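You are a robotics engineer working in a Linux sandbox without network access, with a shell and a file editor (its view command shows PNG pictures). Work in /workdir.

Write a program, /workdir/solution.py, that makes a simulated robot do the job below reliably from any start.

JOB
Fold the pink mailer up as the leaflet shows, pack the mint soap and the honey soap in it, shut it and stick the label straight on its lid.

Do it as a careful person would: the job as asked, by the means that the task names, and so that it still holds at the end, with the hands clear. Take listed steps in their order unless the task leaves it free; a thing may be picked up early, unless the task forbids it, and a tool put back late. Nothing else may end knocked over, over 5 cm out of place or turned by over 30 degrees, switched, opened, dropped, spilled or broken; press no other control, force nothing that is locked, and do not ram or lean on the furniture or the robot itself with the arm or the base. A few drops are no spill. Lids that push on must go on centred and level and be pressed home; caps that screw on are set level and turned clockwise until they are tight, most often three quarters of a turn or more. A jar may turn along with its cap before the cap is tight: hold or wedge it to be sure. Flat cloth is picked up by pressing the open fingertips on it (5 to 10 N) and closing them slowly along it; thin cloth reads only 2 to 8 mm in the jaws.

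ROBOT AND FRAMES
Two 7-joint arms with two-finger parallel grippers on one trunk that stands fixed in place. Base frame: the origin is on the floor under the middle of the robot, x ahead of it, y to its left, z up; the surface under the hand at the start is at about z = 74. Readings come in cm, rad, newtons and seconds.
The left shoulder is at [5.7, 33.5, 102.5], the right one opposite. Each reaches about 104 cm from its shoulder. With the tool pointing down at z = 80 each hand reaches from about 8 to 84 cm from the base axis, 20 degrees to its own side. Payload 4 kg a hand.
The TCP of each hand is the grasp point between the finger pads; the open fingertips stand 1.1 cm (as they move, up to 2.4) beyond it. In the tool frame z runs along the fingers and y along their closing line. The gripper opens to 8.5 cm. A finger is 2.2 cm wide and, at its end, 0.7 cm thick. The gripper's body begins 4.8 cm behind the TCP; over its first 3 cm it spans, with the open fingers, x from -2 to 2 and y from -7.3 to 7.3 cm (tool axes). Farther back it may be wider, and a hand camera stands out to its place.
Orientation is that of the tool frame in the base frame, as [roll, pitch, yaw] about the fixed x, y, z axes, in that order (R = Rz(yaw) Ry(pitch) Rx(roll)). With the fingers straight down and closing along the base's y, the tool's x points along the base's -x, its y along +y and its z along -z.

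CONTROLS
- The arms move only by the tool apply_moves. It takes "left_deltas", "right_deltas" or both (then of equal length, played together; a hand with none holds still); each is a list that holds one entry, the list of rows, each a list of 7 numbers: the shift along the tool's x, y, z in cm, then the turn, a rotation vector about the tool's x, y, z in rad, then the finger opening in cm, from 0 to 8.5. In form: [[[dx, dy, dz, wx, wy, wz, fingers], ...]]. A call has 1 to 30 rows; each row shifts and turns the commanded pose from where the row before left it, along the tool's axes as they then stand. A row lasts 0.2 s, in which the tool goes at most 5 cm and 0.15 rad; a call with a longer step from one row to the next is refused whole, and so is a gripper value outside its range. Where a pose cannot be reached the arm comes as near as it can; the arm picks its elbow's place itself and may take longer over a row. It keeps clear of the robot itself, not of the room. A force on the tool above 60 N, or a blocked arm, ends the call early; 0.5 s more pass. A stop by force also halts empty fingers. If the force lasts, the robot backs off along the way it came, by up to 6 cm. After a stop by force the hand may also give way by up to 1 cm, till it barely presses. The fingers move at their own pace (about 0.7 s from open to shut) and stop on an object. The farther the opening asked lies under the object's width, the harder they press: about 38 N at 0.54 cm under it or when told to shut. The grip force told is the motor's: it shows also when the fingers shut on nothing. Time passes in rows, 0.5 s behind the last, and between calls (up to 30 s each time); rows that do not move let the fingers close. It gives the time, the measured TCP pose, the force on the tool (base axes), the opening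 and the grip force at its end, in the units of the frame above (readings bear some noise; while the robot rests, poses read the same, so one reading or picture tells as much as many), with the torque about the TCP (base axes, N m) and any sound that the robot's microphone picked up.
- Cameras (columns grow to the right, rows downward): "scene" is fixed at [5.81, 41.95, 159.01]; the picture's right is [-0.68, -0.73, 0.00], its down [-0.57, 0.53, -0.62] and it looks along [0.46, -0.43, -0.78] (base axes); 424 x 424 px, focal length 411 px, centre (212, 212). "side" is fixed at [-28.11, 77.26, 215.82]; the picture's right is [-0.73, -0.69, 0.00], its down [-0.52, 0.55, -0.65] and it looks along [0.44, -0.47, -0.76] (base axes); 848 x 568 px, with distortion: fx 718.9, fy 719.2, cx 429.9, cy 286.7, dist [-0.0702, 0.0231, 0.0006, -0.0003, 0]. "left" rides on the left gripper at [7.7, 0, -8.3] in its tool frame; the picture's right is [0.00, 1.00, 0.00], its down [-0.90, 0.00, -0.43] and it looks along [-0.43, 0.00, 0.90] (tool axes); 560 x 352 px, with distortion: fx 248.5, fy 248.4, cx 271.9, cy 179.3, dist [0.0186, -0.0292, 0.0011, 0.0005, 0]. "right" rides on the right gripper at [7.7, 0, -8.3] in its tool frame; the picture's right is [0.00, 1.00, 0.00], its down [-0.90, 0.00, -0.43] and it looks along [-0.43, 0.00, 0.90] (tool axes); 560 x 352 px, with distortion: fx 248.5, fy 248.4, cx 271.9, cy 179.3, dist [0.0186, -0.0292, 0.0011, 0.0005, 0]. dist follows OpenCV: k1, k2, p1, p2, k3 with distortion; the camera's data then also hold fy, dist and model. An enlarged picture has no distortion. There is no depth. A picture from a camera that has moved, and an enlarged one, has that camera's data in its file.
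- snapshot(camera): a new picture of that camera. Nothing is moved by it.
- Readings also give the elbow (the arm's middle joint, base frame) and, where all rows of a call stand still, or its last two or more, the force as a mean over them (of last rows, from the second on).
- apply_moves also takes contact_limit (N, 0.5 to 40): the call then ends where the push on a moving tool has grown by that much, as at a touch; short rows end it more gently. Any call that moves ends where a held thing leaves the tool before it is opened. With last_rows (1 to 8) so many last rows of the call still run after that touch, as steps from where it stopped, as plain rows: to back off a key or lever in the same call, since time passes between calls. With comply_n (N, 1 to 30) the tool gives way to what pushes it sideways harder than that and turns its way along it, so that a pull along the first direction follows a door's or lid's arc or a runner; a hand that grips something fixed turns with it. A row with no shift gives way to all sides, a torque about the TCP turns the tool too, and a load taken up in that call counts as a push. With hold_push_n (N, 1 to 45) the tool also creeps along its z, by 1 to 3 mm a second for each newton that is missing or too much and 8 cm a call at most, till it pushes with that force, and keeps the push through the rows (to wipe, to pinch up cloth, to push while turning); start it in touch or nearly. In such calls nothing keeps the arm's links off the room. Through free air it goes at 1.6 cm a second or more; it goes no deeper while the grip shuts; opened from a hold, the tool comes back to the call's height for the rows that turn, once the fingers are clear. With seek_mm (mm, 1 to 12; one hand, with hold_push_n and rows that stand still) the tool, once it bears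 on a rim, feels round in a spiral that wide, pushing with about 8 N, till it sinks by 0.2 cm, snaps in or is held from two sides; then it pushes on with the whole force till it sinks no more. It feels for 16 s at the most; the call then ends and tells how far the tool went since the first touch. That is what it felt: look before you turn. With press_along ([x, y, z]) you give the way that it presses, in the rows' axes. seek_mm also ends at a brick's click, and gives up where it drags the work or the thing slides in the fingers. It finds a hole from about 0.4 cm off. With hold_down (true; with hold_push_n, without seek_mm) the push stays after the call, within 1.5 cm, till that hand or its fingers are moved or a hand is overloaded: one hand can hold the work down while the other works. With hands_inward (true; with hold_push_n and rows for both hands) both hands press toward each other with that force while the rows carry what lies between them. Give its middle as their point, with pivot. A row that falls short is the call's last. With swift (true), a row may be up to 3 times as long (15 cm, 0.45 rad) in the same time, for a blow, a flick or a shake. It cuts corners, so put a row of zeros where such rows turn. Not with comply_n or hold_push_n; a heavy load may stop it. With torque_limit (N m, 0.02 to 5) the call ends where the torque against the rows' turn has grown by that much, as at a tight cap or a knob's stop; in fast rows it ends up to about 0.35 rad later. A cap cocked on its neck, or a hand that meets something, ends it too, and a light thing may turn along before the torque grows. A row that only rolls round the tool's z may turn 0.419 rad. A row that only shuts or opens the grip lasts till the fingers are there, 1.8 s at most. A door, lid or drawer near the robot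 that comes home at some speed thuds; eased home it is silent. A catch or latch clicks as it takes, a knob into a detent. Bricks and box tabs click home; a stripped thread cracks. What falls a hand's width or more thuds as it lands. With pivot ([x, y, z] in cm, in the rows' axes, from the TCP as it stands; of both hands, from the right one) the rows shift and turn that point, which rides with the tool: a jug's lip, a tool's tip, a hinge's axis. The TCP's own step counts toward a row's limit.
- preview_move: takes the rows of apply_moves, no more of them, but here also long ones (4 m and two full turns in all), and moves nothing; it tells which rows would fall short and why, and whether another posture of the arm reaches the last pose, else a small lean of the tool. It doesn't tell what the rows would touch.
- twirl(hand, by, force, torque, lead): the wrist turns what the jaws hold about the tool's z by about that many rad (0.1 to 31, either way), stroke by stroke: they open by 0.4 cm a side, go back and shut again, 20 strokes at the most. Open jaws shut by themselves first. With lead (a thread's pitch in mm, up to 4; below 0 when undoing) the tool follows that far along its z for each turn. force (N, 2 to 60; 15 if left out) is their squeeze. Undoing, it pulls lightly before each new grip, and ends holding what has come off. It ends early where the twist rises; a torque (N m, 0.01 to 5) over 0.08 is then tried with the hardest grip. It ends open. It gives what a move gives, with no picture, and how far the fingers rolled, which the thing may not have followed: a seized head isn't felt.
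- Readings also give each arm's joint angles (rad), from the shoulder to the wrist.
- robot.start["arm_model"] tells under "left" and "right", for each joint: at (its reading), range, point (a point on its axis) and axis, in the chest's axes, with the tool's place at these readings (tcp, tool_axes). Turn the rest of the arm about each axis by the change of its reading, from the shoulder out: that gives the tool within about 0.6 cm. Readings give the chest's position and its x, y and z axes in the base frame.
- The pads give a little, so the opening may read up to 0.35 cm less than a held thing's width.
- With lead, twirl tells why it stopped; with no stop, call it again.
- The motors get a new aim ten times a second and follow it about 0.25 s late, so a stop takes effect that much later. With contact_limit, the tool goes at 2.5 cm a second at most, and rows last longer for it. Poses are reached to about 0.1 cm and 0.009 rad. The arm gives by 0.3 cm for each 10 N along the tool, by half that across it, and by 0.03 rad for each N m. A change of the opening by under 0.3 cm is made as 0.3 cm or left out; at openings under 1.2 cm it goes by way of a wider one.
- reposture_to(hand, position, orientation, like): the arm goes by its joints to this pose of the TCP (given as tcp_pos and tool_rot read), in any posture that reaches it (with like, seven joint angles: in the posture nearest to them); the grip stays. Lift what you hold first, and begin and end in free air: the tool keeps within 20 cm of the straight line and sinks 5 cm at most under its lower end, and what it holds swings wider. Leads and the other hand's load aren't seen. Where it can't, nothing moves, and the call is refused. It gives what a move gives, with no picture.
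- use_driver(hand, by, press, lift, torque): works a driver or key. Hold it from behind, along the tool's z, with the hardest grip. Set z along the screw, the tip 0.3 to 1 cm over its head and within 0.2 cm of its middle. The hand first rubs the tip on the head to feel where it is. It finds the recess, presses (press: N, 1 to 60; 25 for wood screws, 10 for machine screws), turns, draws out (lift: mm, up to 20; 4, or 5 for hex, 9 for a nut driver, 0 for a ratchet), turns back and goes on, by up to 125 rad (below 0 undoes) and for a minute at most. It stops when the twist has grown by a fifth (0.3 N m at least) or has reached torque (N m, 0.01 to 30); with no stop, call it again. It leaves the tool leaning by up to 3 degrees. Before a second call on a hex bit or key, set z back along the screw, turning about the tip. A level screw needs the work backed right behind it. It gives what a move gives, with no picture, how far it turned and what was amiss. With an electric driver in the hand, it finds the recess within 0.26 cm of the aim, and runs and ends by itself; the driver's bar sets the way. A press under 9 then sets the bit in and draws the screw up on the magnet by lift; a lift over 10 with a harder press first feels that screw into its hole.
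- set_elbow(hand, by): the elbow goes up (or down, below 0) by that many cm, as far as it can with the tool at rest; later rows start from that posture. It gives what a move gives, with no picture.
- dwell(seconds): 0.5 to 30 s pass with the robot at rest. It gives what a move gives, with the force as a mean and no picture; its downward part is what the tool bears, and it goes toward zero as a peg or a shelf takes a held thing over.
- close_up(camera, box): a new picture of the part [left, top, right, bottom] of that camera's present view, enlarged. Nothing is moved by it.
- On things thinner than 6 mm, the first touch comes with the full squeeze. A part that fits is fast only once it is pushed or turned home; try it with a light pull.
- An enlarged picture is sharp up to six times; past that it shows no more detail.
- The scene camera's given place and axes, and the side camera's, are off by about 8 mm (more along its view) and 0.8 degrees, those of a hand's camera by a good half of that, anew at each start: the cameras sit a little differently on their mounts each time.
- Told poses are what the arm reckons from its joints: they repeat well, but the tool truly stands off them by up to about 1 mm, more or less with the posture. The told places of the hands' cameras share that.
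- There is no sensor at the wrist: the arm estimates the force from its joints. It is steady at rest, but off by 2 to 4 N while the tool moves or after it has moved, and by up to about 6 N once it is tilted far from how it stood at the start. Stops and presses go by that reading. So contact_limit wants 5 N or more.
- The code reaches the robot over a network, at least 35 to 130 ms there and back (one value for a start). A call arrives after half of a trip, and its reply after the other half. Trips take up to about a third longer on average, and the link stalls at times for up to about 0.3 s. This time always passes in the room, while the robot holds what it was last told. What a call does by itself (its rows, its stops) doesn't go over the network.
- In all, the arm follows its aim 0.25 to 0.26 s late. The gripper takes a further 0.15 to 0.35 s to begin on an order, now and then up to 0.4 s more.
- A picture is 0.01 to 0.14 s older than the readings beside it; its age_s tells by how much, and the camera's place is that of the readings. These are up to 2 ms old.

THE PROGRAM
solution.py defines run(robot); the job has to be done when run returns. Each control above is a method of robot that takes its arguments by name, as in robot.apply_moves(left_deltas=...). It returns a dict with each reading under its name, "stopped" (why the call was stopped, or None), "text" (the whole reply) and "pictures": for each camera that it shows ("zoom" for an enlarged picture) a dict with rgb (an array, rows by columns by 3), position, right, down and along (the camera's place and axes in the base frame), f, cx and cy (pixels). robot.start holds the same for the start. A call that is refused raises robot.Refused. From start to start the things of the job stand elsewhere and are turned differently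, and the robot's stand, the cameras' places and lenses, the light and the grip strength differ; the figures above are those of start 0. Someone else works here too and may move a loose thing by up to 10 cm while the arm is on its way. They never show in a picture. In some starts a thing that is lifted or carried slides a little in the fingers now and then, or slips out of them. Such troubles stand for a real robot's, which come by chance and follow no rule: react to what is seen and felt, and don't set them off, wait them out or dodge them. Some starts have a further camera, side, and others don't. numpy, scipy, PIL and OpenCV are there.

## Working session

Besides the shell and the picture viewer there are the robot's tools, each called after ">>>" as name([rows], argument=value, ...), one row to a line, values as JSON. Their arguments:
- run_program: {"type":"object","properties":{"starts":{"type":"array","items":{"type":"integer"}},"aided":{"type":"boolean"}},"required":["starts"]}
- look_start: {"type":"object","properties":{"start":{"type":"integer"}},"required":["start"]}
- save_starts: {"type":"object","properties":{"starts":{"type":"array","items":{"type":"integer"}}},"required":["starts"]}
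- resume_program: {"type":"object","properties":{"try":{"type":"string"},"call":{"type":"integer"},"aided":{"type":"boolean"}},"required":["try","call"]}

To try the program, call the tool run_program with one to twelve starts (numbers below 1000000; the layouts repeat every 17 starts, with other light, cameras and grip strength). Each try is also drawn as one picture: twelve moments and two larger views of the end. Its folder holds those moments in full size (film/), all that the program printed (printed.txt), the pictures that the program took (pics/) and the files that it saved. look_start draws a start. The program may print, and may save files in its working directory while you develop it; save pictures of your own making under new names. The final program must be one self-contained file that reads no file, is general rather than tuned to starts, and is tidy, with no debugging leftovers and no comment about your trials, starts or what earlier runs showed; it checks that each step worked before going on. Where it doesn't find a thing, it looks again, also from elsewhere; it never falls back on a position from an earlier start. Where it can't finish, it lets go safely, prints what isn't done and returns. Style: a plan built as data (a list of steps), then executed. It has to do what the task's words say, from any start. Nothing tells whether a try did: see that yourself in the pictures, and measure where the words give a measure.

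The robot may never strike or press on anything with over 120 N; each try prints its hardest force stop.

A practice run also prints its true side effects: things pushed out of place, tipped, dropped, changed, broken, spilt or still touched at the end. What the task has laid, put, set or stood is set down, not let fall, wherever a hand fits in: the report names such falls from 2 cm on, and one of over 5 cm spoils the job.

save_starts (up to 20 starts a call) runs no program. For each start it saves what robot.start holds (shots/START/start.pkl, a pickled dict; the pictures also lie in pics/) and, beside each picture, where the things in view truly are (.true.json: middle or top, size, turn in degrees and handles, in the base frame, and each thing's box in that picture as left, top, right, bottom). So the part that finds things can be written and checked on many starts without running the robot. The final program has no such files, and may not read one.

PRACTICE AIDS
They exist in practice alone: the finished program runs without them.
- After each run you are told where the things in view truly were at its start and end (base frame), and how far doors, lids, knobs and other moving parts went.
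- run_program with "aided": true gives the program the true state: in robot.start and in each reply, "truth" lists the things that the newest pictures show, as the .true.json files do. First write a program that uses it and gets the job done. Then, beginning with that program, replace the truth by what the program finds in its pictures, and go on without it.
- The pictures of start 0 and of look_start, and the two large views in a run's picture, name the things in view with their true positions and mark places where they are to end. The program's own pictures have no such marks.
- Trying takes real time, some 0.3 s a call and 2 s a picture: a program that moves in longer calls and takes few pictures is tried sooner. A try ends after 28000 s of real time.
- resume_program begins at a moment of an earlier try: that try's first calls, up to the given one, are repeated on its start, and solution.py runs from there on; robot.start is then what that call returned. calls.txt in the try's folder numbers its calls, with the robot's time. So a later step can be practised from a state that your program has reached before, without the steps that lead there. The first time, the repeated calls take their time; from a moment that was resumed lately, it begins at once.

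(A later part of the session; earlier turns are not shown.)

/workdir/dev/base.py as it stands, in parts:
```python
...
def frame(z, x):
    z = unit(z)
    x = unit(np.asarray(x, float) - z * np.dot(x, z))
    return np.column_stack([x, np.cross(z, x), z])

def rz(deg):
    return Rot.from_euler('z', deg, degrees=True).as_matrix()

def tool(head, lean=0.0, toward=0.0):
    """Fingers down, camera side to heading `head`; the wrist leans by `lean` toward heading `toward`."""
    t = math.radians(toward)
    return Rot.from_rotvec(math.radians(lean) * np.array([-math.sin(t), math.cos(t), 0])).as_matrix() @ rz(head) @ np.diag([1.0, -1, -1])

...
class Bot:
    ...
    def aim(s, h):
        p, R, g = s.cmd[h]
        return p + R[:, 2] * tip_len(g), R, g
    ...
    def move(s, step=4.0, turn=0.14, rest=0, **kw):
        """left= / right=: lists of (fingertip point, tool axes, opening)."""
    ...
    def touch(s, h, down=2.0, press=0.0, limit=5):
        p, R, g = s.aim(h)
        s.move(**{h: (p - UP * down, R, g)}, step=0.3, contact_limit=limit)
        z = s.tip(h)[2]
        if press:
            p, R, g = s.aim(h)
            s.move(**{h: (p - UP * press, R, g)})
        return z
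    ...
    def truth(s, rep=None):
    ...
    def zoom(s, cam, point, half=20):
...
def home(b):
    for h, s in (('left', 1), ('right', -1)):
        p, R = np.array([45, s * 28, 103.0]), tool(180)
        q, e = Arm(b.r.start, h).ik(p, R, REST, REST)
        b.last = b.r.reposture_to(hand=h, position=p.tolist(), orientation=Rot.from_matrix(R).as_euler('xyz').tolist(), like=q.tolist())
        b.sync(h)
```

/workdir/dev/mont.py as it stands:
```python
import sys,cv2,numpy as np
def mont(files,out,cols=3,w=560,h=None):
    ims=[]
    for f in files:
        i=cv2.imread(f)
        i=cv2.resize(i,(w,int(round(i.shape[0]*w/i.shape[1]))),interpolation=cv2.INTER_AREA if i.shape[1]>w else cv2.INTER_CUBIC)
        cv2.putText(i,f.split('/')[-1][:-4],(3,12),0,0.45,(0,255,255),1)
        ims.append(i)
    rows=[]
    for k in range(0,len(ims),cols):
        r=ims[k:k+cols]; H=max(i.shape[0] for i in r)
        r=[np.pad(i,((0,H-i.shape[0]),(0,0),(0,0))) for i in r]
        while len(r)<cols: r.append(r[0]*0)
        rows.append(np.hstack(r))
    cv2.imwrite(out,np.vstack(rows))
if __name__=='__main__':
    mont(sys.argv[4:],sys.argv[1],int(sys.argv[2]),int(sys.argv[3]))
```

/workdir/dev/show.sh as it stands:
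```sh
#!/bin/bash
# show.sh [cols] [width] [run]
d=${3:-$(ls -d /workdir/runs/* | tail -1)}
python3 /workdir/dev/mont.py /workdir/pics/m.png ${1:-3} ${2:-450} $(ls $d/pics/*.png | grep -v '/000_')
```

View /workdir/pics/m.png

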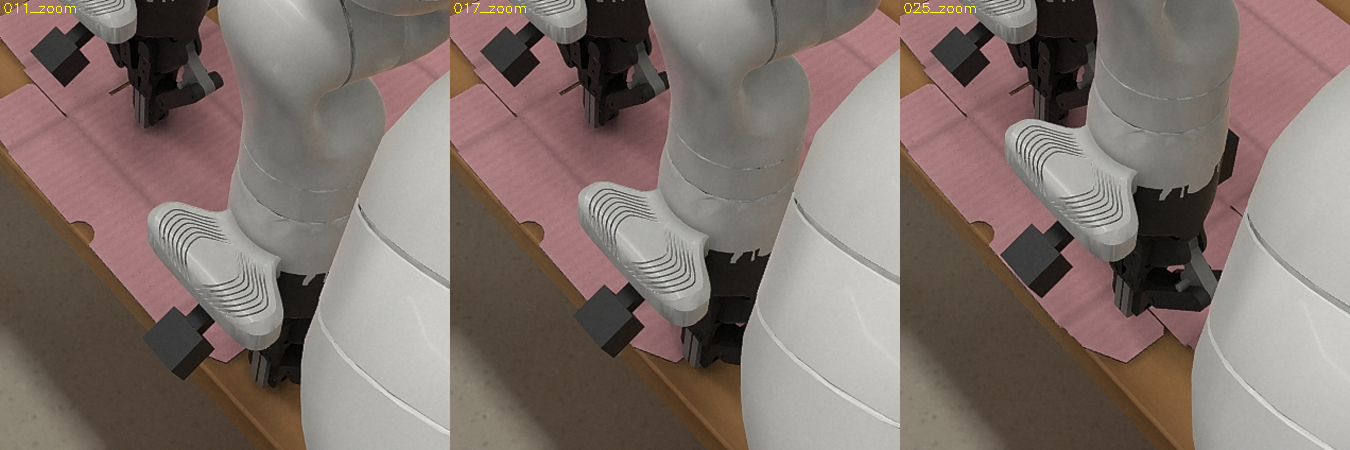

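```bash
cd /workdir; cat > solution.py <<'EOF'
import sys; sys.path.insert(0,'/workdir/dev')
from base import *
def run(robot):
    b = Bot(robot); b.quiet=True
    c = np.array([40.3, 3.2, 74.0]); M = rz(-2)
    W = lambda x, y, z: c + M @ np.array([x, y, z])
    home(b)
    b.move(right=(np.array([45,-40,105.]),tool(180),8.5))
    R = tool(178, 25.5, 0)
    b.move(left=(W(10, 0, 22), R, 8.5), rest=3)
    robot.snapshot(camera='left')
    for box in ([140,20,280,108],[270,20,410,108],[140,100,280,188],[270,100,410,188],[140,180,280,268],[270,180,410,268],[80,70,220,158],[330,70,470,158]):
        robot.close_up(camera='left', box=box)
    # look at the other gripper
    b.move(left=(W(0, 22, 14), tool(178,0,0), 0), right=(W(0,-20,20), tool(180),8.5))
    b.move(right=(W(5,-2,14), frame([0,1,-0.1],[-1,0,0]),8.5))
    robot.snapshot(camera='right')
    robot.close_up(camera='right', box=[180,60,380,186])
EOF
```

```text
(no output)
```

>>> run_program(starts=[8])

```text
start 8: the program ran to its end; ended at 23 s after 17 calls; force stops 0; side effects: none; picture: runs/007_start8/film.png
truly, at the start (base frame, cm): pink mailer middle [40.3, 3.2, 74.1], turned -92.0 degrees; mint soap middle [58.4, 30.7, 75.0], turned -158.0 degrees; pink mailer inside top [40.7, 3.2, 74.2], turned -92.0 degrees; honey soap middle [47.1, 41.4, 75.0], turned -120.0 degrees; label middle [51.1, -24.7, 81.5], turned -98.0 degrees; pink mailer right lid wing middle [55.4, -7.6, 74.1], turned to 0.0 degrees (shut 90.0, open 0.0); pink mailer right back ear middle [47.5, -8.0, 74.1], turned to 0.0 degrees (shut 90.0, open 0.0); pink mailer lid middle [55.6, 2.7, 74.1], turned to -0.0 degrees (shut 90.0, open 0.0); pink mailer back wall middle [48.0, 3.0, 74.1], turned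 to -0.0 degrees (shut 90.0, open 0.0); pink mailer tuck flap middle [62.9, 2.5, 74.1], turned to -0.0 degrees (shut 90.0, open 0.0); pink mailer right outer wall middle [39.9, -8.7, 74.1], turned to -0.0 degrees (shut 90.0, open 0.0); label stand middle [54.6, -25.2, 77.7], turned -98.0 degrees; pink mailer right wall top middle [39.8, -11.7, 74.1], turned to -0.0 degrees (shut 90.0, open 0.0); pink mailer right inner wall middle [39.7, -14.7, 74.1], turned to -0.0 degrees (shut 90.0, open 0.0); pink mailer left lid wing middle [56.0, 13.0, 74.1], turned to 0.0 degrees (shut 90.0, open 0.0); pink mailer right front ear middle [32.4, -7.5, 74.1], turned to -0.0 degrees (shut 90.0, open 0.0)
truly, at the end (base frame, cm): pink mailer middle [40.3, 3.2, 74.1], turned -92.0 degrees; mint soap middle [58.4, 30.7, 75.0], turned -158.0 degrees; pink mailer inside top [40.7, 3.2, 74.2], turned -92.0 degrees; honey soap middle [47.1, 41.4, 75.0], turned -120.0 degrees; label middle [51.1, -24.7, 81.5], turned -98.0 degrees; pink mailer back wall middle [48.0, 3.0, 74.1], turned to -0.0 degrees (shut 90.0, open 0.0); pink mailer right back ear middle [47.5, -8.0, 74.1], turned to 0.0 degrees (shut 90.0, open 0.0); pink mailer left inner wall middle [40.9, 21.1, 74.1], turned to -0.0 degrees (shut 90.0, open 0.0); pink mailer right outer wall middle [39.9, -8.7, 74.1], turned to -0.0 degrees (shut 90.0, open 0.0); pink mailer lid middle [55.6, 2.7, 74.1], turned to -0.0 degrees (shut 90.0, open 0.0); pink mailer left wall top middle [40.8, 18.1, 74.1], turned to -0.0 degrees (shut 90.0, open 0.0); pink mailer right lid wing middle [55.4, -7.6, 74.1], turned to 0.0 degrees (shut 90.0, open 0.0); pink mailer right wall top middle [39.8, -11.7, 74.1], turned to -0.0 degrees (shut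 90.0, open 0.0); pink mailer front wall middle [32.6, 3.4, 74.1], turned to 0.0 degrees (shut 90.0, open 0.0); pink mailer left outer wall middle [40.7, 15.1, 74.1], turned to -0.0 degrees (shut 90.0, open 0.0); pink mailer left back ear middle [48.2, 13.9, 74.1], turned to 0.0 degrees (shut 90.0, open 0.0)
truly, parts that move: pink mailer right lid wing turns from 90 (shut) to 0 (open) degrees: 0 at the start, 0 to 0 on the way, 0 at the end; pink mailer right back ear turns from 90 (shut) to 0 (open) degrees: 0 at the start, 0 to 0 on the way, 0 at the end; pink mailer lid turns from 90 (shut) to 0 (open) degrees: -0 at the start, -0 to -0 on the way, -0 at the end; pink mailer back wall turns from 90 (shut) to 0 (open) degrees: -0 at the start, -0 to -0 on the way, -0 at the end; pink mailer tuck flap turns from 90 (shut) to 0 (open) degrees: -0 at the start, -0 to -0 on the way, -0 at the end; pink mailer right outer wall turns from 90 (shut) to 0 (open) degrees: -0 at the start, -0 to -0 on the way, -0 at the end; pink mailer right wall top turns from 90 (shut) to 0 (open) degrees: -0 at the start, -0 to -0 on the way, -0 at the end; pink mailer right inner wall turns from 90 (shut) to 0 (open) degrees: -0 at the start, -0 to -0 on the way, -0 at the end
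```

```bash
cd /workdir; cat > dev/rect.py <<'EOF'
import json,cv2,numpy as np,glob,sys
def load(f):
    c=json.load(open(f[:-4]+'.json')); c={k:(np.array(v) if isinstance(v,list) else v) for k,v in c.items()}
    c['rgb']=cv2.imread(f)[:,:,::-1].copy(); return c
def project(c,P):
    d=P-c['position']; z=d@c['along']; x=d@c['right']/z; y=d@c['down']/z
    if 'dist' in c:
        k1,k2,p1,p2,k3=c['dist']; r=x*x+y*y; k=1+k1*r+k2*r*r
        x,y=x*k+2*p1*x*y+p2*(r+2*x*x), y*k+p1*(r+2*y*y)+2*p2*x*y
    return np.stack([c['cx']+c['f']*x, c['cy']+c.get('fy',c['f'])*y],-1)
EOF
python3 - <<'EOF'
import sys; sys.path.insert(0,'dev')
from rect import *; from base import rz
d=sorted(glob.glob('runs/*'))[-1]
fs=sorted(glob.glob(d+'/pics/*.png'))[4:13]
c=np.array([40.3,3.2,74.15]); M=rz(-2); S=36
X,Y=np.meshgrid(np.arange(-12,27,1/S),np.arange(-22,22,1/S),indexing='ij')
P=c+np.stack([X,Y,0*X],-1)@M.T
out=np.zeros(X.shape+(3,),np.uint8)
for f in fs:
    cam=load(f); uv=(project(cam,P)-0.5).astype(np.float32)
    im=cv2.remap(cam['rgb'],uv[...,0],uv[...,1],cv2.INTER_CUBIC)
    h,w=cam['rgb'].shape[:2]; ok=(uv[...,0]>1)&(uv[...,0]<w-2)&(uv[...,1]>1)&(uv[...,1]<h-2)
    out[ok]=im[ok]
out=out[:,:,::-1].copy(); cv2.imwrite('pics/rect_raw.png',out)
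for x in range(-12,27):
    for y in range(-22,22):
        cv2.circle(out,(int((y+22)*S),int((x+12)*S)),2 if x%5==0 and y%5==0 else 1,(0,0,0) if x%5 or y%5 else (255,0,0),-1)
cv2.imwrite('pics/m.png',out)
import subprocess
subprocess.run(['python3','dev/mont.py','pics/m2.png','2','600']+sorted(glob.glob(d+'/pics/*.png'))[-2:])
EOF
```

```text
(no output)
```

View /workdir/pics/m.png

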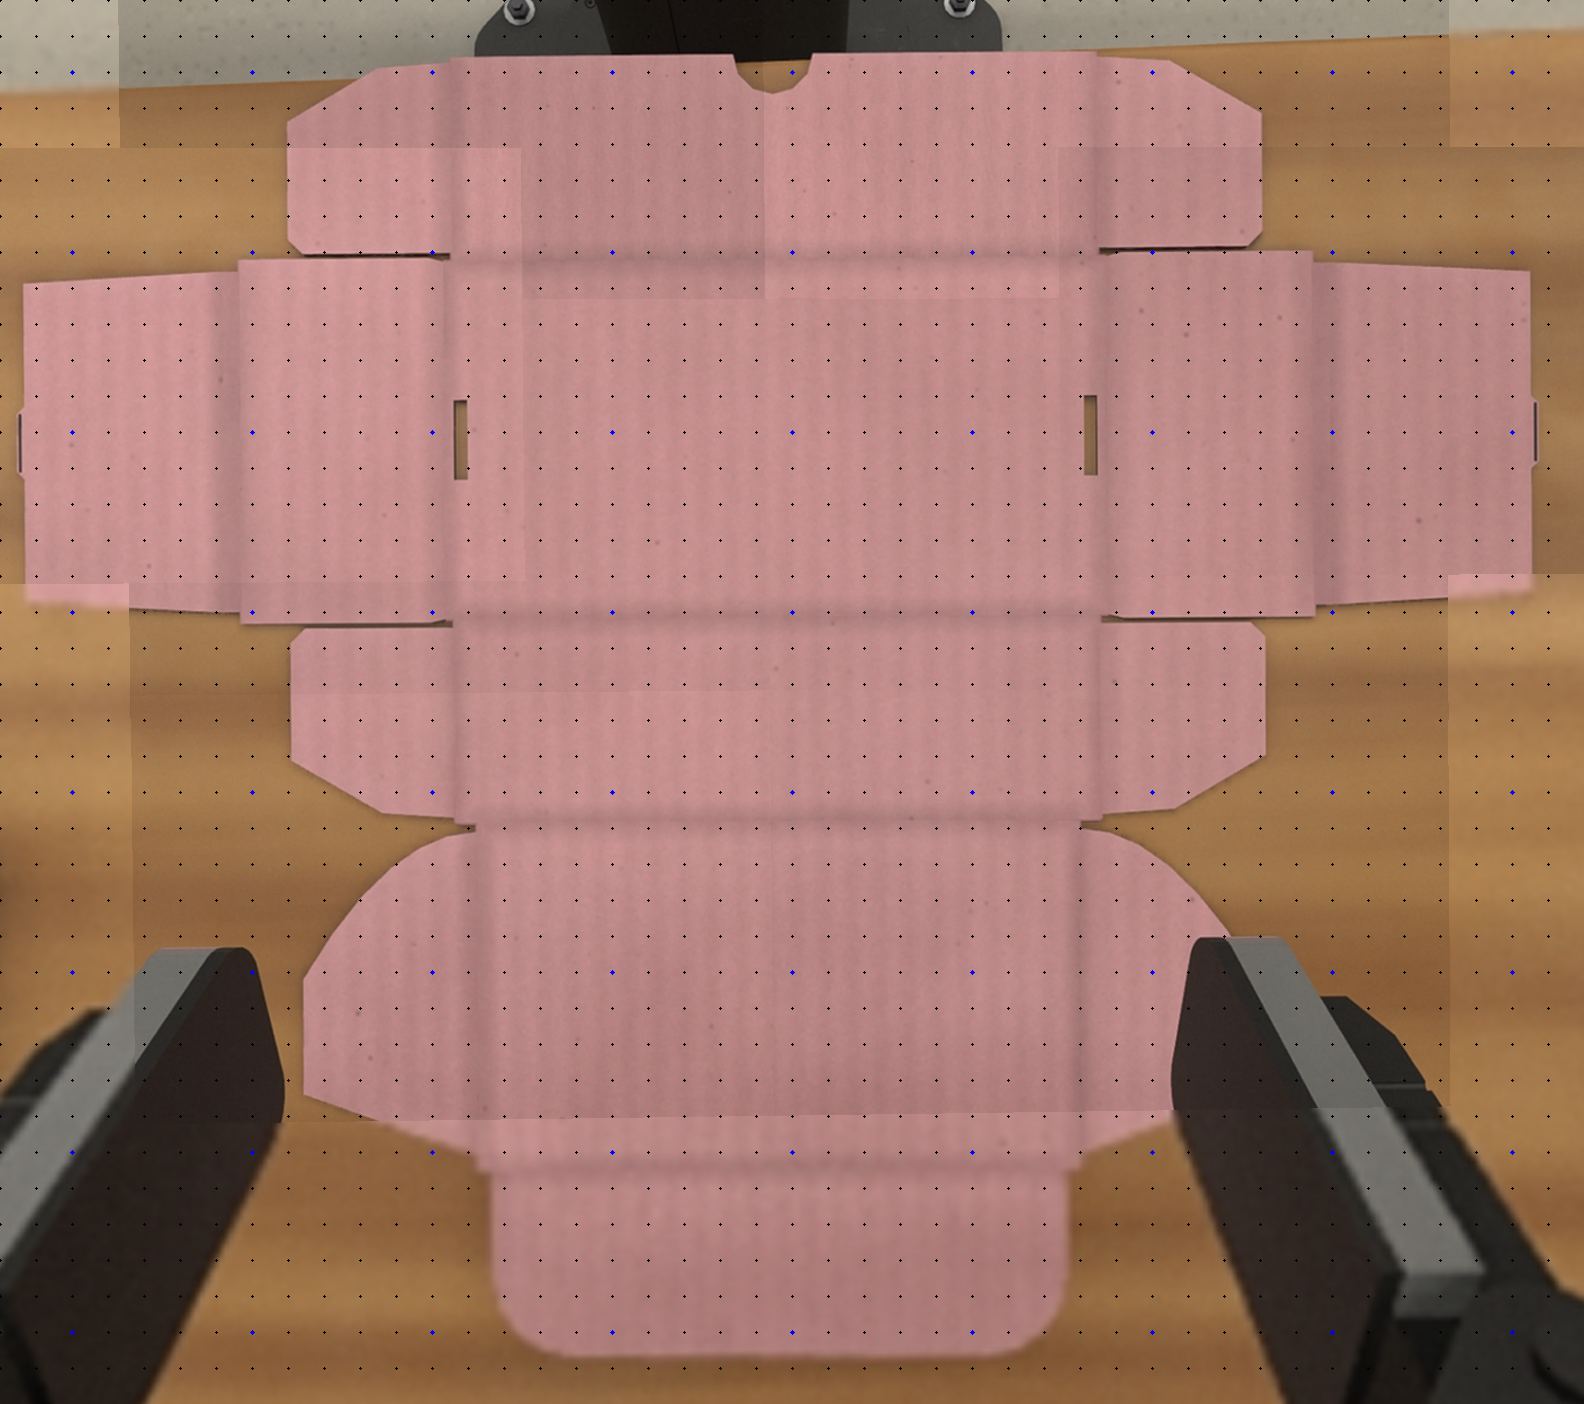

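View /workdir/pics/m2.png

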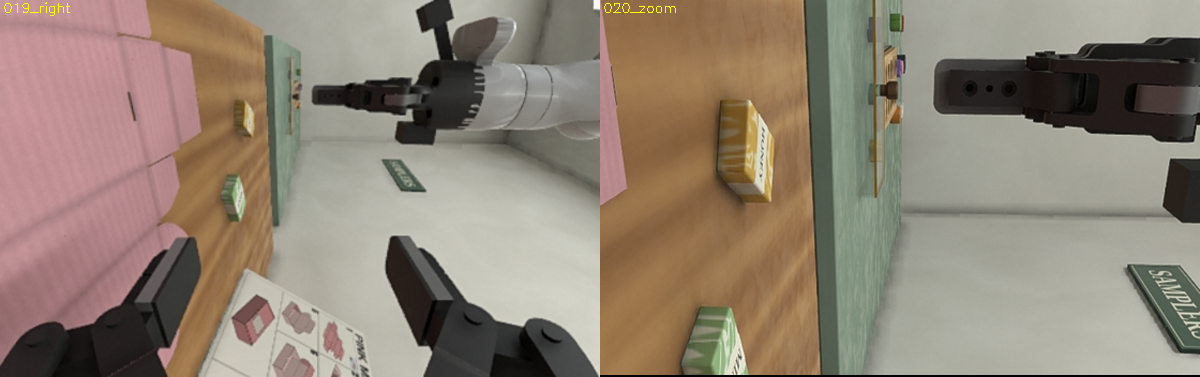

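```bash
cd /workdir; python3 - <<'EOF'
import json,glob,numpy as np,collections,math
acc=collections.defaultdict(list)
for s in range(17):
    d={}
    for f in glob.glob(f'shots/{s}/pics/*.true.json'):
        for t in json.load(open(f))['things']: d[t['name']]=t
    m=d['pink mailer']; a=math.radians(m['yaw']+90); R=np.array([[math.cos(a),math.sin(a)],[-math.sin(a),math.cos(a)]])
    for n,t in d.items():
        if 'pivot' in t:
            sg=-1 if 'right' in n else 1
            k=n.replace('left ','').replace('right ','')[12:]
            acc[k].append(np.r_[R@(np.array(t['pivot'][:2])-m['centre'][:2])*[1,sg],t['pivot'][2],R@(np.array(t['centre'][:2])-m['centre'][:2])*[1,sg]])
for k,v in acc.items(): print(k,len(v),np.mean(v,0).round(2))
EOF
cat > solution.py <<'EOF'
import sys; sys.path.insert(0,'/workdir/dev')
from base import *
def run(robot):
    b = Bot(robot); b.quiet=True
    c = np.array([40.3, 3.2, 74.0]); M = rz(-2)
    W = lambda x, y, z: c + M @ np.array([x, y, z])
    b.loc = lambda p: M.T @ (p - c)
    home(b)
    RL = tool(178, 10, 90)
    b.move(left=[(W(0, 5, 8), RL, 0), (W(0, 5, 1), RL, 0)])
    b.touch('left', 2, 0.8)
    def trial(name, x, edge, RR, g, half, press=0.2, push=0.5):
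        print(name)
        b.quiet=True
        b.move(right=[(b.aim('right')[0]+[0,-2,5],)+b.aim('right')[1:], (W(x, -edge-half-0.6, 6), RR, g), (W(x, -edge-half-0.6, 1), RR, g)])
        z = b.touch('right', 2) - 74
        b.quiet=False
        b.move(right=(W(x, -edge-half-0.6, z-press), RR, g))
        b.move(right=(W(x, -edge-half+push, z-press), RR, g), step=0.3); b.truth()
        b.move(right=(W(x, -edge-half+push+0.1, z+0.5), RR, g), step=0.2); b.truth()
        b.move(right=(W(x, -edge-half+push+0.5, z+1.5), RR, g), step=0.2); b.truth()
    b.zoom('scene', W(-5,-10,2), 25)
    trial('A', -7, 13.4, tool(178), 0, 0.75)
    trial('B', 7.5, 13.4, tool(88-180), 0, 1.1)
    trial('C', 2.5, 20.7, tool(178), 0, 0.75)
    b.zoom('scene', W(-5,-10,2), 25)
EOF
```

```text
lid wing 23 [15.21  8.26 74.1  15.38 10.33]
tuck flap 11 [ 2.006e+01 -3.000e-02  7.410e+01  2.257e+01 -2.000e-02]
lid 12 [ 1.052e+01 -0.000e+00  7.410e+01  1.530e+01 -1.000e-02]
back ear 22 [ 7.74  8.86 74.1   7.49 10.97]
back wall 13 [ 4.90e+00 -1.00e-02  7.41e+01  7.71e+00 -1.00e-02]
front wall 10 [-4.91  0.   74.1  -7.68  0.  ]
front ear 16 [-7.73  8.86 74.1  -7.51 10.97]
outer wall 23 [ 0.000e+00  9.090e+00  7.410e+01 -1.000e-02  1.191e+01]
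wall top 21 [-0.000e+00  1.468e+01  7.410e+01 -1.000e-02  1.493e+01]
inner wall 20 [-0.   15.16 74.1  -0.   17.89]
```

>>> run_program(starts=[8], aided=true)

```text
start 8: the program ran to its end; ended at 48 s after 25 calls; force stops 0; side effects: so mailer is still touched; picture: runs/008_start8/film.png
truly, at the start (base frame, cm): pink mailer middle [40.3, 3.2, 74.1], turned -92.0 degrees; mint soap middle [58.4, 30.7, 75.0], turned -158.0 degrees; pink mailer inside top [40.7, 3.2, 74.2], turned -92.0 degrees; honey soap middle [47.1, 41.4, 75.0], turned -120.0 degrees; label middle [51.1, -24.7, 81.5], turned -98.0 degrees; pink mailer right lid wing middle [55.4, -7.6, 74.1], turned to 0.0 degrees (shut 90.0, open 0.0); pink mailer right back ear middle [47.5, -8.0, 74.1], turned to 0.0 degrees (shut 90.0, open 0.0); pink mailer lid middle [55.6, 2.7, 74.1], turned to -0.0 degrees (shut 90.0, open 0.0); pink mailer back wall middle [48.0, 3.0, 74.1], turned to -0.0 degrees (shut 90.0, open 0.0); pink mailer tuck flap middle [62.9, 2.5, 74.1], turned to -0.0 degrees (shut 90.0, open 0.0); pink mailer right outer wall middle [39.9, -8.7, 74.1], turned to -0.0 degrees (shut 90.0, open 0.0); label stand middle [54.6, -25.2, 77.7], turned -98.0 degrees; pink mailer right wall top middle [39.8, -11.7, 74.1], turned to -0.0 degrees (shut 90.0, open 0.0); pink mailer right inner wall middle [39.7, -14.7, 74.1], turned to -0.0 degrees (shut 90.0, open 0.0); pink mailer left lid wing middle [56.0, 13.0, 74.1], turned to 0.0 degrees (shut 90.0, open 0.0); pink mailer right front ear middle [32.4, -7.5, 74.1], turned to -0.0 degrees (shut 90.0, open 0.0)
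truly, at the end (base frame, cm): pink mailer middle [40.3, 3.2, 74.1], turned -92.0 degrees; mint soap middle [58.4, 30.7, 75.0], turned -158.0 degrees; pink mailer inside top [40.7, 3.2, 74.2], turned -92.0 degrees; honey soap middle [47.1, 41.4, 75.0], turned -120.0 degrees; label middle [51.1, -24.7, 81.5], turned -98.0 degrees; pink mailer right inner wall middle [39.8, -14.7, 74.1], turned to -0.0 degrees (shut 90.0, open 0.0); pink mailer left outer wall middle [40.7, 15.1, 74.1], turned to 0.0 degrees (shut 90.0, open 0.0); pink mailer right wall top middle [39.8, -11.7, 74.1], turned to -0.0 degrees (shut 90.0, open 0.0); pink mailer front wall middle [32.6, 3.4, 74.1], turned to 0.0 degrees (shut 90.0, open 0.0); pink mailer left front ear middle [33.1, 14.4, 74.1], turned to 0.0 degrees (shut 90.0, open 0.0); pink mailer left back ear middle [48.2, 13.9, 74.1], turned to 0.0 degrees (shut 90.0, open 0.0); pink mailer back wall middle [48.0, 2.9, 74.1], turned to -0.0 degrees (shut 90.0, open 0.0); pink mailer left wall top middle [40.8, 18.1, 74.1], turned to -0.0 degrees (shut 90.0, open 0.0); pink mailer right outer wall middle [39.9, -8.7, 74.1], turned to 0.0 degrees (shut 90.0, open 0.0); pink mailer right back ear middle [47.5, -8.0, 74.1], turned to 0.0 degrees (shut 90.0, open 0.0); pink mailer left inner wall middle [40.9, 21.1, 74.1], turned to -0.0 degrees (shut 90.0, open 0.0)
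truly, parts that move: pink mailer right lid wing turns from 90 (shut) to 0 (open) degrees: 0 at the start, 0 to 0 on the way, 0 at the end; pink mailer right back ear turns from 90 (shut) to 0 (open) degrees: 0 at the start, 0 to 0 on the way, 0 at the end; pink mailer lid turns from 90 (shut) to 0 (open) degrees: -0 at the start, -0 to -0 on the way, 0 at the end; pink mailer back wall turns from 90 (shut) to 0 (open) degrees: -0 at the start, -0 to -0 on the way, -0 at the end; pink mailer tuck flap turns from 90 (shut) to 0 (open) degrees: -0 at the start, -0 to -0 on the way, -0 at the end; pink mailer right outer wall turns from 90 (shut) to 0 (open) degrees: -0 at the start, -0 to -0 on the way, 0 at the end; pink mailer right wall top turns from 90 (shut) to 0 (open) degrees: -0 at the start, -0 to -0 on the way, -0 at the end; pink mailer right inner wall turns from 90 (shut) to 0 (open) degrees: -0 at the start, -0 to -0 on the way, -0 at the end
    box [40.3, 3.2, 74.1] -92.0 tilt 0
A
t21.3/20 right [ -7.14 -14.77  -0.01] err [-0.13 -0.01  0.2 ] F [0.3, -0.9, 4.5] g 0.0 []
t22.7/22 right [ -7.04 -13.85  -0.  ] err [-0.04 -0.19  0.21] F [1.6, -4.7, 4.5] g 0.0 []
    box [40.3, 3.2, 74.1] -92.0 tilt 0
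t24.1/25 right [ -7.13 -13.55   0.41] err [-0.12  0.01 -0.08] F [1.3, -0.8, -1.0] g 0.0 []
    box [40.3, 3.2, 74.1] -92.0 tilt 0
t25.9/27 right [ -7.07 -13.13   1.45] err [-0.07  0.03 -0.04] F [0.4, -1.0, -0.4] g 0.0 []
    box [40.3, 3.2, 74.1] -92.0 tilt 0
B
t29.8/33 right [  7.06 -15.15   5.96] err [0. 0. 0.] F [0.4, 0.3, -0.8] g 0.0 ['right hand out of reach, approached as far as the arm can: row 14 (row 14: joint 7 at its end (1 is at the shoulder); short by 0.4 cm and 0.035 rad)']
t32.6/38 right [  7.03 -15.13   3.95] err [0. 0. 0.] F [1.8, -0.2, -0.2] g 0.0 ['right hand out of reach, approached as far as the arm can: row 1 (row 1: joint 7 at its end (1 is at the shoulder); short by 0.4 cm and 0.035 rad)']
t34.2/40 right [  7.15 -15.15   3.5 ] err [-0.37 -1.12 -0.25] F [1.3, 0.3, -0.3] g 0.0 []
    box [40.3, 3.2, 74.1] -92.0 tilt 0
t35.6/42 right [  7.2  -15.06   4.15] err [-0.32 -1.13 -0.3 ] F [1.2, -1.0, -1.1] g 0.0 []
    box [40.3, 3.2, 74.1] -92.0 tilt 0
t37.4/44 right [  7.21 -14.61   5.24] err [-0.31 -1.08 -0.21] F [0.1, -2.3, -0.1] g 0.0 []
    box [40.3, 3.2, 74.1] -92.0 tilt 0
C
t43.6/54 right [  1.7  -23.03  -0.02] err [-0.83 -0.94  0.19] F [-1.5, -1.3, 4.0] g 0.0 []
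t45.0/56 right [  1.85 -22.02  -0.02] err [-0.69 -1.03  0.19] F [0.4, -3.2, 3.5] g 0.0 []
    box [40.3, 3.2, 74.1] -92.0 tilt 0
t46.4/58 right [  1.8  -21.82   0.41] err [-0.72 -0.93 -0.08] F [1.2, -0.8, -0.5] g 0.0 []
    box [40.3, 3.2, 74.1] -92.0 tilt 0
t48.2/60 right [  1.83 -21.36   1.48] err [-0.69 -0.87 -0.01] F [1.0, -1.8, -1.4] g 0.0 []
    box [40.3, 3.2, 74.1] -92.0 tilt 0
    box [40.3, 3.2, 74.1] -92.0 tilt 0
```

```bash
cd /workdir; head -8 $(ls -d runs/* | tail -1)/printed.txt
```

```text
    box [40.3, 3.2, 74.1] -92.0 tilt 0
A
t21.3/20 right [ -7.14 -14.77  -0.01] err [-0.13 -0.01  0.2 ] F [0.3, -0.9, 4.5] g 0.0 []
t22.7/22 right [ -7.04 -13.85  -0.  ] err [-0.04 -0.19  0.21] F [1.6, -4.7, 4.5] g 0.0 []
    box [40.3, 3.2, 74.1] -92.0 tilt 0
t24.1/25 right [ -7.13 -13.55   0.41] err [-0.12  0.01 -0.08] F [1.3, -0.8, -1.0] g 0.0 []
    box [40.3, 3.2, 74.1] -92.0 tilt 0
t25.9/27 right [ -7.07 -13.13   1.45] err [-0.07  0.03 -0.04] F [0.4, -1.0, -0.4] g 0.0 []
```

```bash
cd /workdir; cat > dev/base.py <<'EOF'
import math, time
from collections import namedtuple
import numpy as np
import cv2
from scipy.spatial.transform import Rotation as Rot
np.set_printoptions(precision=2, suppress=True, linewidth=200)
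HANDS = ('left', 'right')
SIDE = {'left': 1, 'right': -1}
UP = np.array([0, 0, 1.0])
sin = lambda d: math.sin(math.radians(d))
cos = lambda d: math.cos(math.radians(d))

def unit(v):
    v = np.asarray(v, float)
    return v / np.linalg.norm(v)

def rz(deg):
    return Rot.from_euler('z', deg, degrees=True).as_matrix()

def tip_len(g):
    return 1.08 + math.sqrt(5.75 ** 2 - (g / 2 - 0.55) ** 2) - 4.4

# a pose is [x, y, z of the fingertips, heading, lean x, lean y, opening]; the wrist leans toward (lean x, lean y) by its length in degrees
def P(x, y, z, head, lx=0, ly=0, g=0):
    return np.array([x, y, z, head, lx, ly, g], float)

def axes(q):
    return Rot.from_rotvec([-q[5], q[4], 0], degrees=True).as_matrix() @ rz(q[3]) @ np.diag([1.0, -1, -1])

def tcp(q):
    R = axes(q)
    return q[:3] - R[:, 2] * tip_len(q[6]), R

def from_tcp(p, R, g, near):
    up = -R[:, 2]
    a = math.degrees(math.atan2(np.hypot(up[0], up[1]), up[2]))
    l = a * up[:2] / max(np.hypot(up[0], up[1]), 1e-9)
    X = Rot.from_rotvec([-l[1], l[0], 0], degrees=True).as_matrix().T @ R
    hd = math.degrees(math.atan2(X[1, 0], X[0, 0]))
    hd = near + (hd - near + 180) % 360 - 180
    return np.r_[p + R[:, 2] * tip_len(g), hd, l, g]

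def mod(q, d=None, **kw):
    q = np.array(q, float)
    if d is not None: q[:3] += d
    for k, v in kw.items(): q[['x', 'y', 'z', 'head', 'lx', 'ly', 'g'].index(k)] = v
    return q

class Frame:
    def __init__(s, x, y, z, yaw):
        s.c = np.array([x, y, z], float); s.yaw = yaw; s.M = rz(yaw)
    def pt(s, x, y, z):
        return s.c + s.M @ [x, y, z]
    def __call__(s, x, y, z, head, lx=0, ly=0, g=0):
        return np.r_[s.pt(x, y, z), head + s.yaw, s.M[:2, :2] @ [lx, ly], g]
    def loc(s, p):
        return s.M.T @ (p - s.c)

class Arm:
    def __init__(s, start, h):
        m = start['arm_model'][h]
        s.at = np.array(m['at']); s.rng = np.array(m['range'])
        s.pt = np.array(m['point']) + start['chest position']; s.ax = np.array([unit(a) for a in m['axis']])
        s.tcp = np.array(m['tcp']) + start['chest position']; s.R = np.array(m['tool_axes']).T
    def fk(s, q):
        R, t = np.eye(3), np.zeros(3)
        P, A = [], []
        turns = Rot.from_rotvec(s.ax * (np.asarray(q) - s.at)[:, None]).as_matrix()
        for p, a, Q in zip(s.pt, s.ax, turns):
            P.append(R @ p + t); A.append(R @ a)
            t = t + R @ (p - Q @ p); R = R @ Q
        return R @ s.tcp + t, R @ s.R, np.array(P), np.array(A)
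    def ik(s, p, R, q, rest=None, iters=60):
        q = np.array(q, float)
        for i in range(iters):
            x, X, P, A = s.fk(q)
            e = np.r_[(p - x) / 30, Rot.from_matrix(R @ X.T).as_rotvec()]
            J = np.vstack([np.cross(A, x - P).T / 30, A.T])
            Ji = J.T @ np.linalg.inv(J @ J.T + 1e-3 * np.eye(6))
            d = Ji @ e
            if rest is not None and i < iters - 8:
                d += (np.eye(7) - Ji @ J) @ (0.2 * (rest - q) * np.array([1, 1, 1, 0, .3, .3, 0]))
            q = np.clip(q + d * min(1, 0.4 / (np.abs(d).max() + 1e-9)), s.rng[:, 0] + 0.03, s.rng[:, 1] - 0.03)
            if np.abs(d).max() < 1e-4: break
        x, X, P, A = s.fk(q)
        return q, np.linalg.norm(p - x) + 30 * np.linalg.norm(Rot.from_matrix(R @ X.T).as_rotvec())

REST = np.array([-0.2, 0.55, -0.8, 1.45, 0.4, 1.3, 2.45])

class Bot:
    def __init__(s, robot):
        s.r = robot
        s.last = robot.start
        s.t0 = time.time()
        s.cmd = {}
        s.quiet = True
        s.F = Frame(0, 0, 0, 0)
        s.first = robot.start
        if 'arm_model' not in robot.start:
            import pickle; s.first = pickle.load(open('/workdir/shots/8/start.pkl', 'rb'))
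        for h in HANDS:
            s.sync(h)
    def now(s, h):
        """heading is kept within the wrist's range: about -45 +- 180 (left), 45 +- 180 (right)"""
        g = s.last[h + '_grip_width']
        return from_tcp(np.array(s.last[h + '_tcp_pos'], float), Rot.from_euler('xyz', s.last[h + '_tool_rot']).as_matrix(), 0.0 if g < 0.2 else min(8.5, g), s.cmd[h][3] if h in s.cmd else -45 * SIDE[h])
    def sync(s, h):
        s.cmd[h] = s.now(h)
    def force(s, h):
        return np.array(s.last[h + '_wrist_force'])
    def home(s):
        for h in HANDS:
            a = P(45, SIDE[h] * 28, 102, -180 * SIDE[h], g=8.5)
            p, R = tcp(a)
            q, e = Arm(s.first, h).ik(p, R, REST, REST)
            s.last = s.r.reposture_to(hand=h, position=p.tolist(), orientation=Rot.from_matrix(R).as_euler('xyz').tolist(), like=q.tolist())
            s.cmd[h] = a
    def move(s, step=4.0, turn=8.0, rest=0, **kw):
        ways = {h: np.atleast_2d(kw.pop(h)) for h in HANDS if h in kw}
        m = max(len(w) for w in ways.values())
        seq = {h: [s.cmd[h]] for h in ways}
        for k in range(m):
            leg = {h: (seq[h][-1], way[min(k, len(way) - 1)]) for h, way in ways.items()}
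            n = 1
            for a, c in leg.values():
                ang = abs(c[3] - a[3]) + np.linalg.norm(c[4:6] - a[4:6])
                if np.linalg.norm(c[4:6] - a[4:6]) > 1: ang = max(ang * 0.75, math.degrees(Rot.from_matrix(axes(a).T @ axes(c)).magnitude()))
                n = max(n, math.ceil(max(np.linalg.norm(c[:3] - a[:3]) / step, ang / turn) - 1e-6))
            while True:
                new = {h: [a + (c - a) * i / n for i in range(n + 1)] for h, (a, c) in leg.items()}
                if all(Rot.from_matrix(axes(u).T @ axes(v)).magnitude() < 0.148 for w in new.values() for u, v in zip(w, w[1:])): break
                n += 1
            for h in new: seq[h] += new[h][1:]
        seq = {h: v + [v[-1]] * rest for h, v in seq.items()}
        total = len(next(iter(seq.values()))) - 1
        for i in range(0, total, 30):
            args = {}
            for h, v in seq.items():
                part = [tcp(q) + (q[6],) for q in v[i:i + 31]]
                args[h + '_deltas'] = [[[float(x) for x in np.r_[a[1].T @ (c[0] - a[0]), Rot.from_matrix(a[1].T @ c[1]).as_rotvec(), c[2]]] for a, c in zip(part, part[1:])]]
            s.last = s.r.apply_moves(**args, **kw)
            for h, v in seq.items():
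                s.cmd[h] = v[min(i + 30, total)]
            short = 'out of reach' in s.last['text']
            if s.last['stopped'] or short:
                for h, v in seq.items():
                    x = np.array(s.last[h + '_tcp_pos'])
                    best = None
                    for a, c in zip(v[i:i + 30], v[i + 1:i + 31]):
                        pa, d = tcp(a)[0], tcp(c)[0] - tcp(a)[0]
                        t = np.clip((x - pa) @ d / max(d @ d, 1e-9), 0, 1)
                        e = np.linalg.norm(pa + t * d - x)
                        if best is None or e < best[0]: best = e, a + t * (c - a)
                    s.cmd[h] = best[1]
                if short or 'as much as was asked' not in s.last['stopped']:
                    for h in ways: s.say(h)
                    raise RuntimeError(s.last['text'][-600:] if short else s.last['stopped'])
                break
        if not s.quiet:
            for h in ways: s.say(h)
        return s.last['stopped']
    def by(s, h, d=None, step=4.0, rest=0, **kw):
        return s.move(**{h: mod(s.cmd[h], d, **kw)}, step=step, rest=rest)
    def touch(s, h, down=2.0, press=0.0, limit=5):
        s.move(**{h: mod(s.cmd[h], -UP * down)}, step=0.3, contact_limit=limit)
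        z = s.now(h)[2]
        if press: s.by(h, -UP * press)
        return z
    def say(s, h):
        L = s.last
        extra = [l[:150] for l in L['text'].split('\n') if not l.startswith(('time', 'left_', 'right_', 'chest', 'left joints', 'right joints'))]
        print('t%.1f' % L['time'], h[0], s.F.loc(s.now(h)[:3]), 'e', s.F.M.T @ (np.array(L[h + '_tcp_pos']) - tcp(s.cmd[h])[0]), 'F', (s.F.M.T @ s.force(h)).round(1), 'g', L[h + '_grip_width'], *['touch' if 'as much as was asked' in e else e for e in extra], s.state())
    def state(s, rep=None):
        T = {t['name']: t for t in (rep or s.last).get('truth', [])}
        out = []
        for n, t in sorted(T.items()):
            if 'now' in t and abs(t['now']) > 0.6:
                out.append('%s %.0f' % (''.join(w[0] for w in n.split()[2:]) + ('g' if 'wing' in n else ''), t['now']))
        if 'pink mailer' in T:
            t = T['pink mailer']
            out.append('box %s %.0f/%s' % (s.F.loc(np.array(t['centre'])).round(1), (t['yaw'] + 90 - s.F.yaw + 180) % 360 - 180, t['tilt']))
        return '| ' + ' '.join(out)
    def zoom(s, cam, point, half=20):
        if cam in HANDS:
            p, R = tcp(s.now(cam)); c = dict(s.first['pictures'][cam])
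            c.update(position=p + R @ [7.7, 0, -8.3], right=R[:, 1], down=R @ [-0.903, 0, -0.43], along=R @ [-0.43, 0, 0.903])
        else: c = s.first['pictures'][cam]
        d = np.asarray(point, float) - c['position']
        z = d @ c['along']
        u, v, w = c['cx'] + c['f'] * (d @ c['right']) / z, c['cy'] + c['f'] * (d @ c['down']) / z, c['f'] * half / z
        H, W = c['rgb'].shape[:2]
        hh = w * H / W
        r = s.r.close_up(camera=cam, box=[int(max(0, u - w)), int(max(0, v - hh)), int(min(W, u + w)), int(min(H, v + hh))])
        print('   pic', s.state(r))
        return r
EOF
cat > solution.py <<'EOF'
import sys; sys.path.insert(0,'/workdir/dev')
from base import *
def run(robot):
    b = Bot(robot)
    F = b.F = Frame(40.3, 3.2, 74.0, -2.3)
    b.home()
    b.move(left=[F(0, 5, 8, -180, 0, 10), F(0, 5, 1, -180, 0, 10)])
    b.touch('left', 2, 0.8)
    def trial(name, x, edge, head, half, press=0.2, ly=0):
        print(name)
        b.quiet=True
        q = F(x, -edge-half-0.6, 6, head, 0, ly)
        b.by('right', [0,-2,5]); b.move(right=[q, mod(q, z=75)])
        z = b.touch('right', 2) - 74
        b.zoom('right', b.now('right')[:3], 3)
        b.quiet=False
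        for d in (-0.3, 0.2, 0.5, 0.8):
            b.move(right=F(x, -edge-half+d, z-press, head, 0, ly), step=0.3)
        b.zoom('right', b.now('right')[:3], 3)
        b.move(right=F(x, -edge-half+0.9, z+0.5, head, 0, ly), step=0.2)
        b.zoom('right', b.now('right')[:3], 3)
        b.move(right=F(x, -edge-half+1.2, z+1.5, head, 0, ly), step=0.2)
    trial('A', -7, 13.4, 180, 0.75)
    trial('B', 7.5, 13.4, 90, 1.1)
EOF
```

```text
(no output)
```

>>> run_program(starts=[8], aided=true)

```text
start 8: the program ran to its end; ended at 42 s after 29 calls; force stops 0; side effects: so mailer is still touched; picture: runs/009_start8/film.png
truly, at the start (base frame, cm): pink mailer middle [40.3, 3.2, 74.1], turned -92.0 degrees; mint soap middle [58.4, 30.7, 75.0], turned -158.0 degrees; pink mailer inside top [40.7, 3.2, 74.2], turned -92.0 degrees; honey soap middle [47.1, 41.4, 75.0], turned -120.0 degrees; label middle [51.1, -24.7, 81.5], turned -98.0 degrees; pink mailer right lid wing middle [55.4, -7.6, 74.1], turned to 0.0 degrees (shut 90.0, open 0.0); pink mailer right back ear middle [47.5, -8.0, 74.1], turned to 0.0 degrees (shut 90.0, open 0.0); pink mailer lid middle [55.6, 2.7, 74.1], turned to -0.0 degrees (shut 90.0, open 0.0); pink mailer back wall middle [48.0, 3.0, 74.1], turned to -0.0 degrees (shut 90.0, open 0.0); pink mailer tuck flap middle [62.9, 2.5, 74.1], turned to -0.0 degrees (shut 90.0, open 0.0); pink mailer right outer wall middle [39.9, -8.7, 74.1], turned to -0.0 degrees (shut 90.0, open 0.0); label stand middle [54.6, -25.2, 77.7], turned -98.0 degrees; pink mailer right wall top middle [39.8, -11.7, 74.1], turned to -0.0 degrees (shut 90.0, open 0.0); pink mailer right inner wall middle [39.7, -14.7, 74.1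], turned to -0.0 degrees (shut 90.0, open 0.0); pink mailer left lid wing middle [56.0, 13.0, 74.1], turned to 0.0 degrees (shut 90.0, open 0.0); pink mailer right front ear middle [32.4, -7.5, 74.1], turned to -0.0 degrees (shut 90.0, open 0.0)
truly, at the end (base frame, cm): pink mailer middle [40.3, 4.0, 74.1], turned -92.0 degrees; mint soap middle [58.4, 30.7, 75.0], turned -158.0 degrees; pink mailer inside top [40.7, 4.0, 74.2], turned -92.0 degrees; honey soap middle [47.1, 41.4, 75.0], turned -120.0 degrees; label middle [51.1, -24.7, 81.5], turned -98.0 degrees; pink mailer right back ear middle [47.5, -7.2, 74.2], turned to 1.4 degrees (shut 90.0, open 0.0); pink mailer left outer wall middle [40.6, 15.9, 74.1], turned to 0.0 degrees (shut 90.0, open 0.0); pink mailer right wall top middle [39.9, -10.9, 74.1], turned to -0.0 degrees (shut 90.0, open 0.0); pink mailer right outer wall middle [39.9, -7.9, 74.1], turned to 0.0 degrees (shut 90.0, open 0.0); pink mailer right inner wall middle [39.8, -13.9, 74.1], turned to -0.0 degrees (shut 90.0, open 0.0); pink mailer back wall middle [48.0, 3.8, 74.1], turned to -0.0 degrees (shut 90.0, open 0.0); pink mailer front wall middle [32.6, 4.2, 74.1], turned to 0.0 degrees (shut 90.0, open 0.0); pink mailer right lid wing middle [55.4, -6.7, 74.1], turned to 0.0 degrees (shut 90.0, open 0.0); pink mailer left back ear middle [48.1, 14.8, 74.1], turned to 0.0 degrees (shut 90.0, open 0.0); pink mailer left front ear middle [33.0, 15.2, 74.1], turned to 0.0 degrees (shut 90.0, open 0.0); pink mailer left wall top middle [40.7, 18.9, 74.1], turned to -0.0 degrees (shut 90.0, open 0.0)
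truly, parts that move: pink mailer right lid wing turns from 90 (shut) to 0 (open) degrees: 0 at the start, 0 to 0 on the way, 0 at the end; pink mailer right back ear turns from 90 (shut) to 0 (open) degrees: 0 at the start, 0 to 1.4 on the way, 1.4 at the end; pink mailer lid turns from 90 (shut) to 0 (open) degrees: -0 at the start, -0 to -0 on the way, 0 at the end; pink mailer back wall turns from 90 (shut) to 0 (open) degrees: -0 at the start, -0 to -0 on the way, -0 at the end; pink mailer tuck flap turns from 90 (shut) to 0 (open) degrees: -0 at the start, -0 to -0 on the way, -0 at the end; pink mailer right outer wall turns from 90 (shut) to 0 (open) degrees: -0 at the start, -0 to -0 on the way, 0 at the end; pink mailer right wall top turns from 90 (shut) to 0 (open) degrees: -0 at the start, -0 to -0 on the way, -0 at the end; pink mailer right inner wall turns from 90 (shut) to 0 (open) degrees: -0 at the start, -0 to -0 on the way, -0 at the end
A
   pic | box [0.  0.  0.1] 0/0
t22.4 r [ -7.02 -14.6   -0.02] e [-0.02 -0.14  0.19] F [-2.1 -3.2  6.1] g 0.0 | box [0.  0.  0.1] 0/0
t23.4 r [ -6.97 -14.08  -0.  ] e [ 0.03 -0.13  0.21] F [-1.8 -3.1  6.2] g 0.0 | box [0.  0.  0.1] 0/0
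t24.2 r [ -6.96 -13.86   0.05] e [ 0.03 -0.2   0.26] F [-1.  -4.1  8.2] g 0.0 | box [0.  0.  0.1] 0/0
t25.0 r [ -6.96 -13.63   0.11] e [ 0.03 -0.27  0.32] F [-0.7 -5.4  9.6] g 0.0 | box [0.  0.  0.1] 0/0
   pic | box [0.  0.  0.1] 0/0
t26.4 r [ -7.01 -13.22   0.42] e [-0.02  0.03 -0.07] F [-0.3  0.6 -1.1] g 0.0 | box [0.  0.  0.1] 0/0
   pic | box [0.  0.  0.1] 0/0
t28.4 r [ -6.98 -12.9    1.5 ] e [0.01 0.05 0.01] F [ 0.  -0.8 -0.4] g 0.0 | box [0.  0.  0.1] 0/0
B
   pic | box [0.  0.  0.1] 0/0
t35.5 r [  7.54 -14.85   0.01] e [ 0.03 -0.05  0.22] F [ 0.6 -3.5  3.4] g 0.0 | box [0.  0.  0.1] 0/0
t36.5 r [  7.52 -14.37  -0.  ] e [ 0.01 -0.06  0.21] F [ 1.  -3.9  4. ] g 0.0 | box [0.  0.  0.1] 0/0
t37.3 r [  7.51 -14.11   0.02] e [ 0.   -0.1   0.23] F [ 1.1 -4.2  4.9] g 0.0 | box [-0.   0.3  0.1] 0/0
t38.1 r [  7.52 -13.74  -0.  ] e [ 0.01 -0.03  0.21] F [ 1.1 -4.   4.1] g 0.0 | box [-0.   0.6  0.1] 0/0
   pic | box [-0.   0.6  0.1] 1/0
t39.6 r [  7.47 -13.45   0.44] e [-0.03  0.15 -0.05] F [ 0.7 -0.5 -1. ] g 0.0 | rbe 1 box [-0.   0.8  0.1] 0/0
   pic | rbe 1 box [-0.   0.8  0.1] 0/0
t41.5 r [  7.46 -13.21   1.5 ] e [-0.04  0.09  0.01] F [-0.4 -0.8 -1.1] g 0.0 | rbe 1 box [-0.   0.8  0.1] 0/0
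```

```bash
cd /workdir; dev/show.sh 3 500
```

```text
(no output)
```

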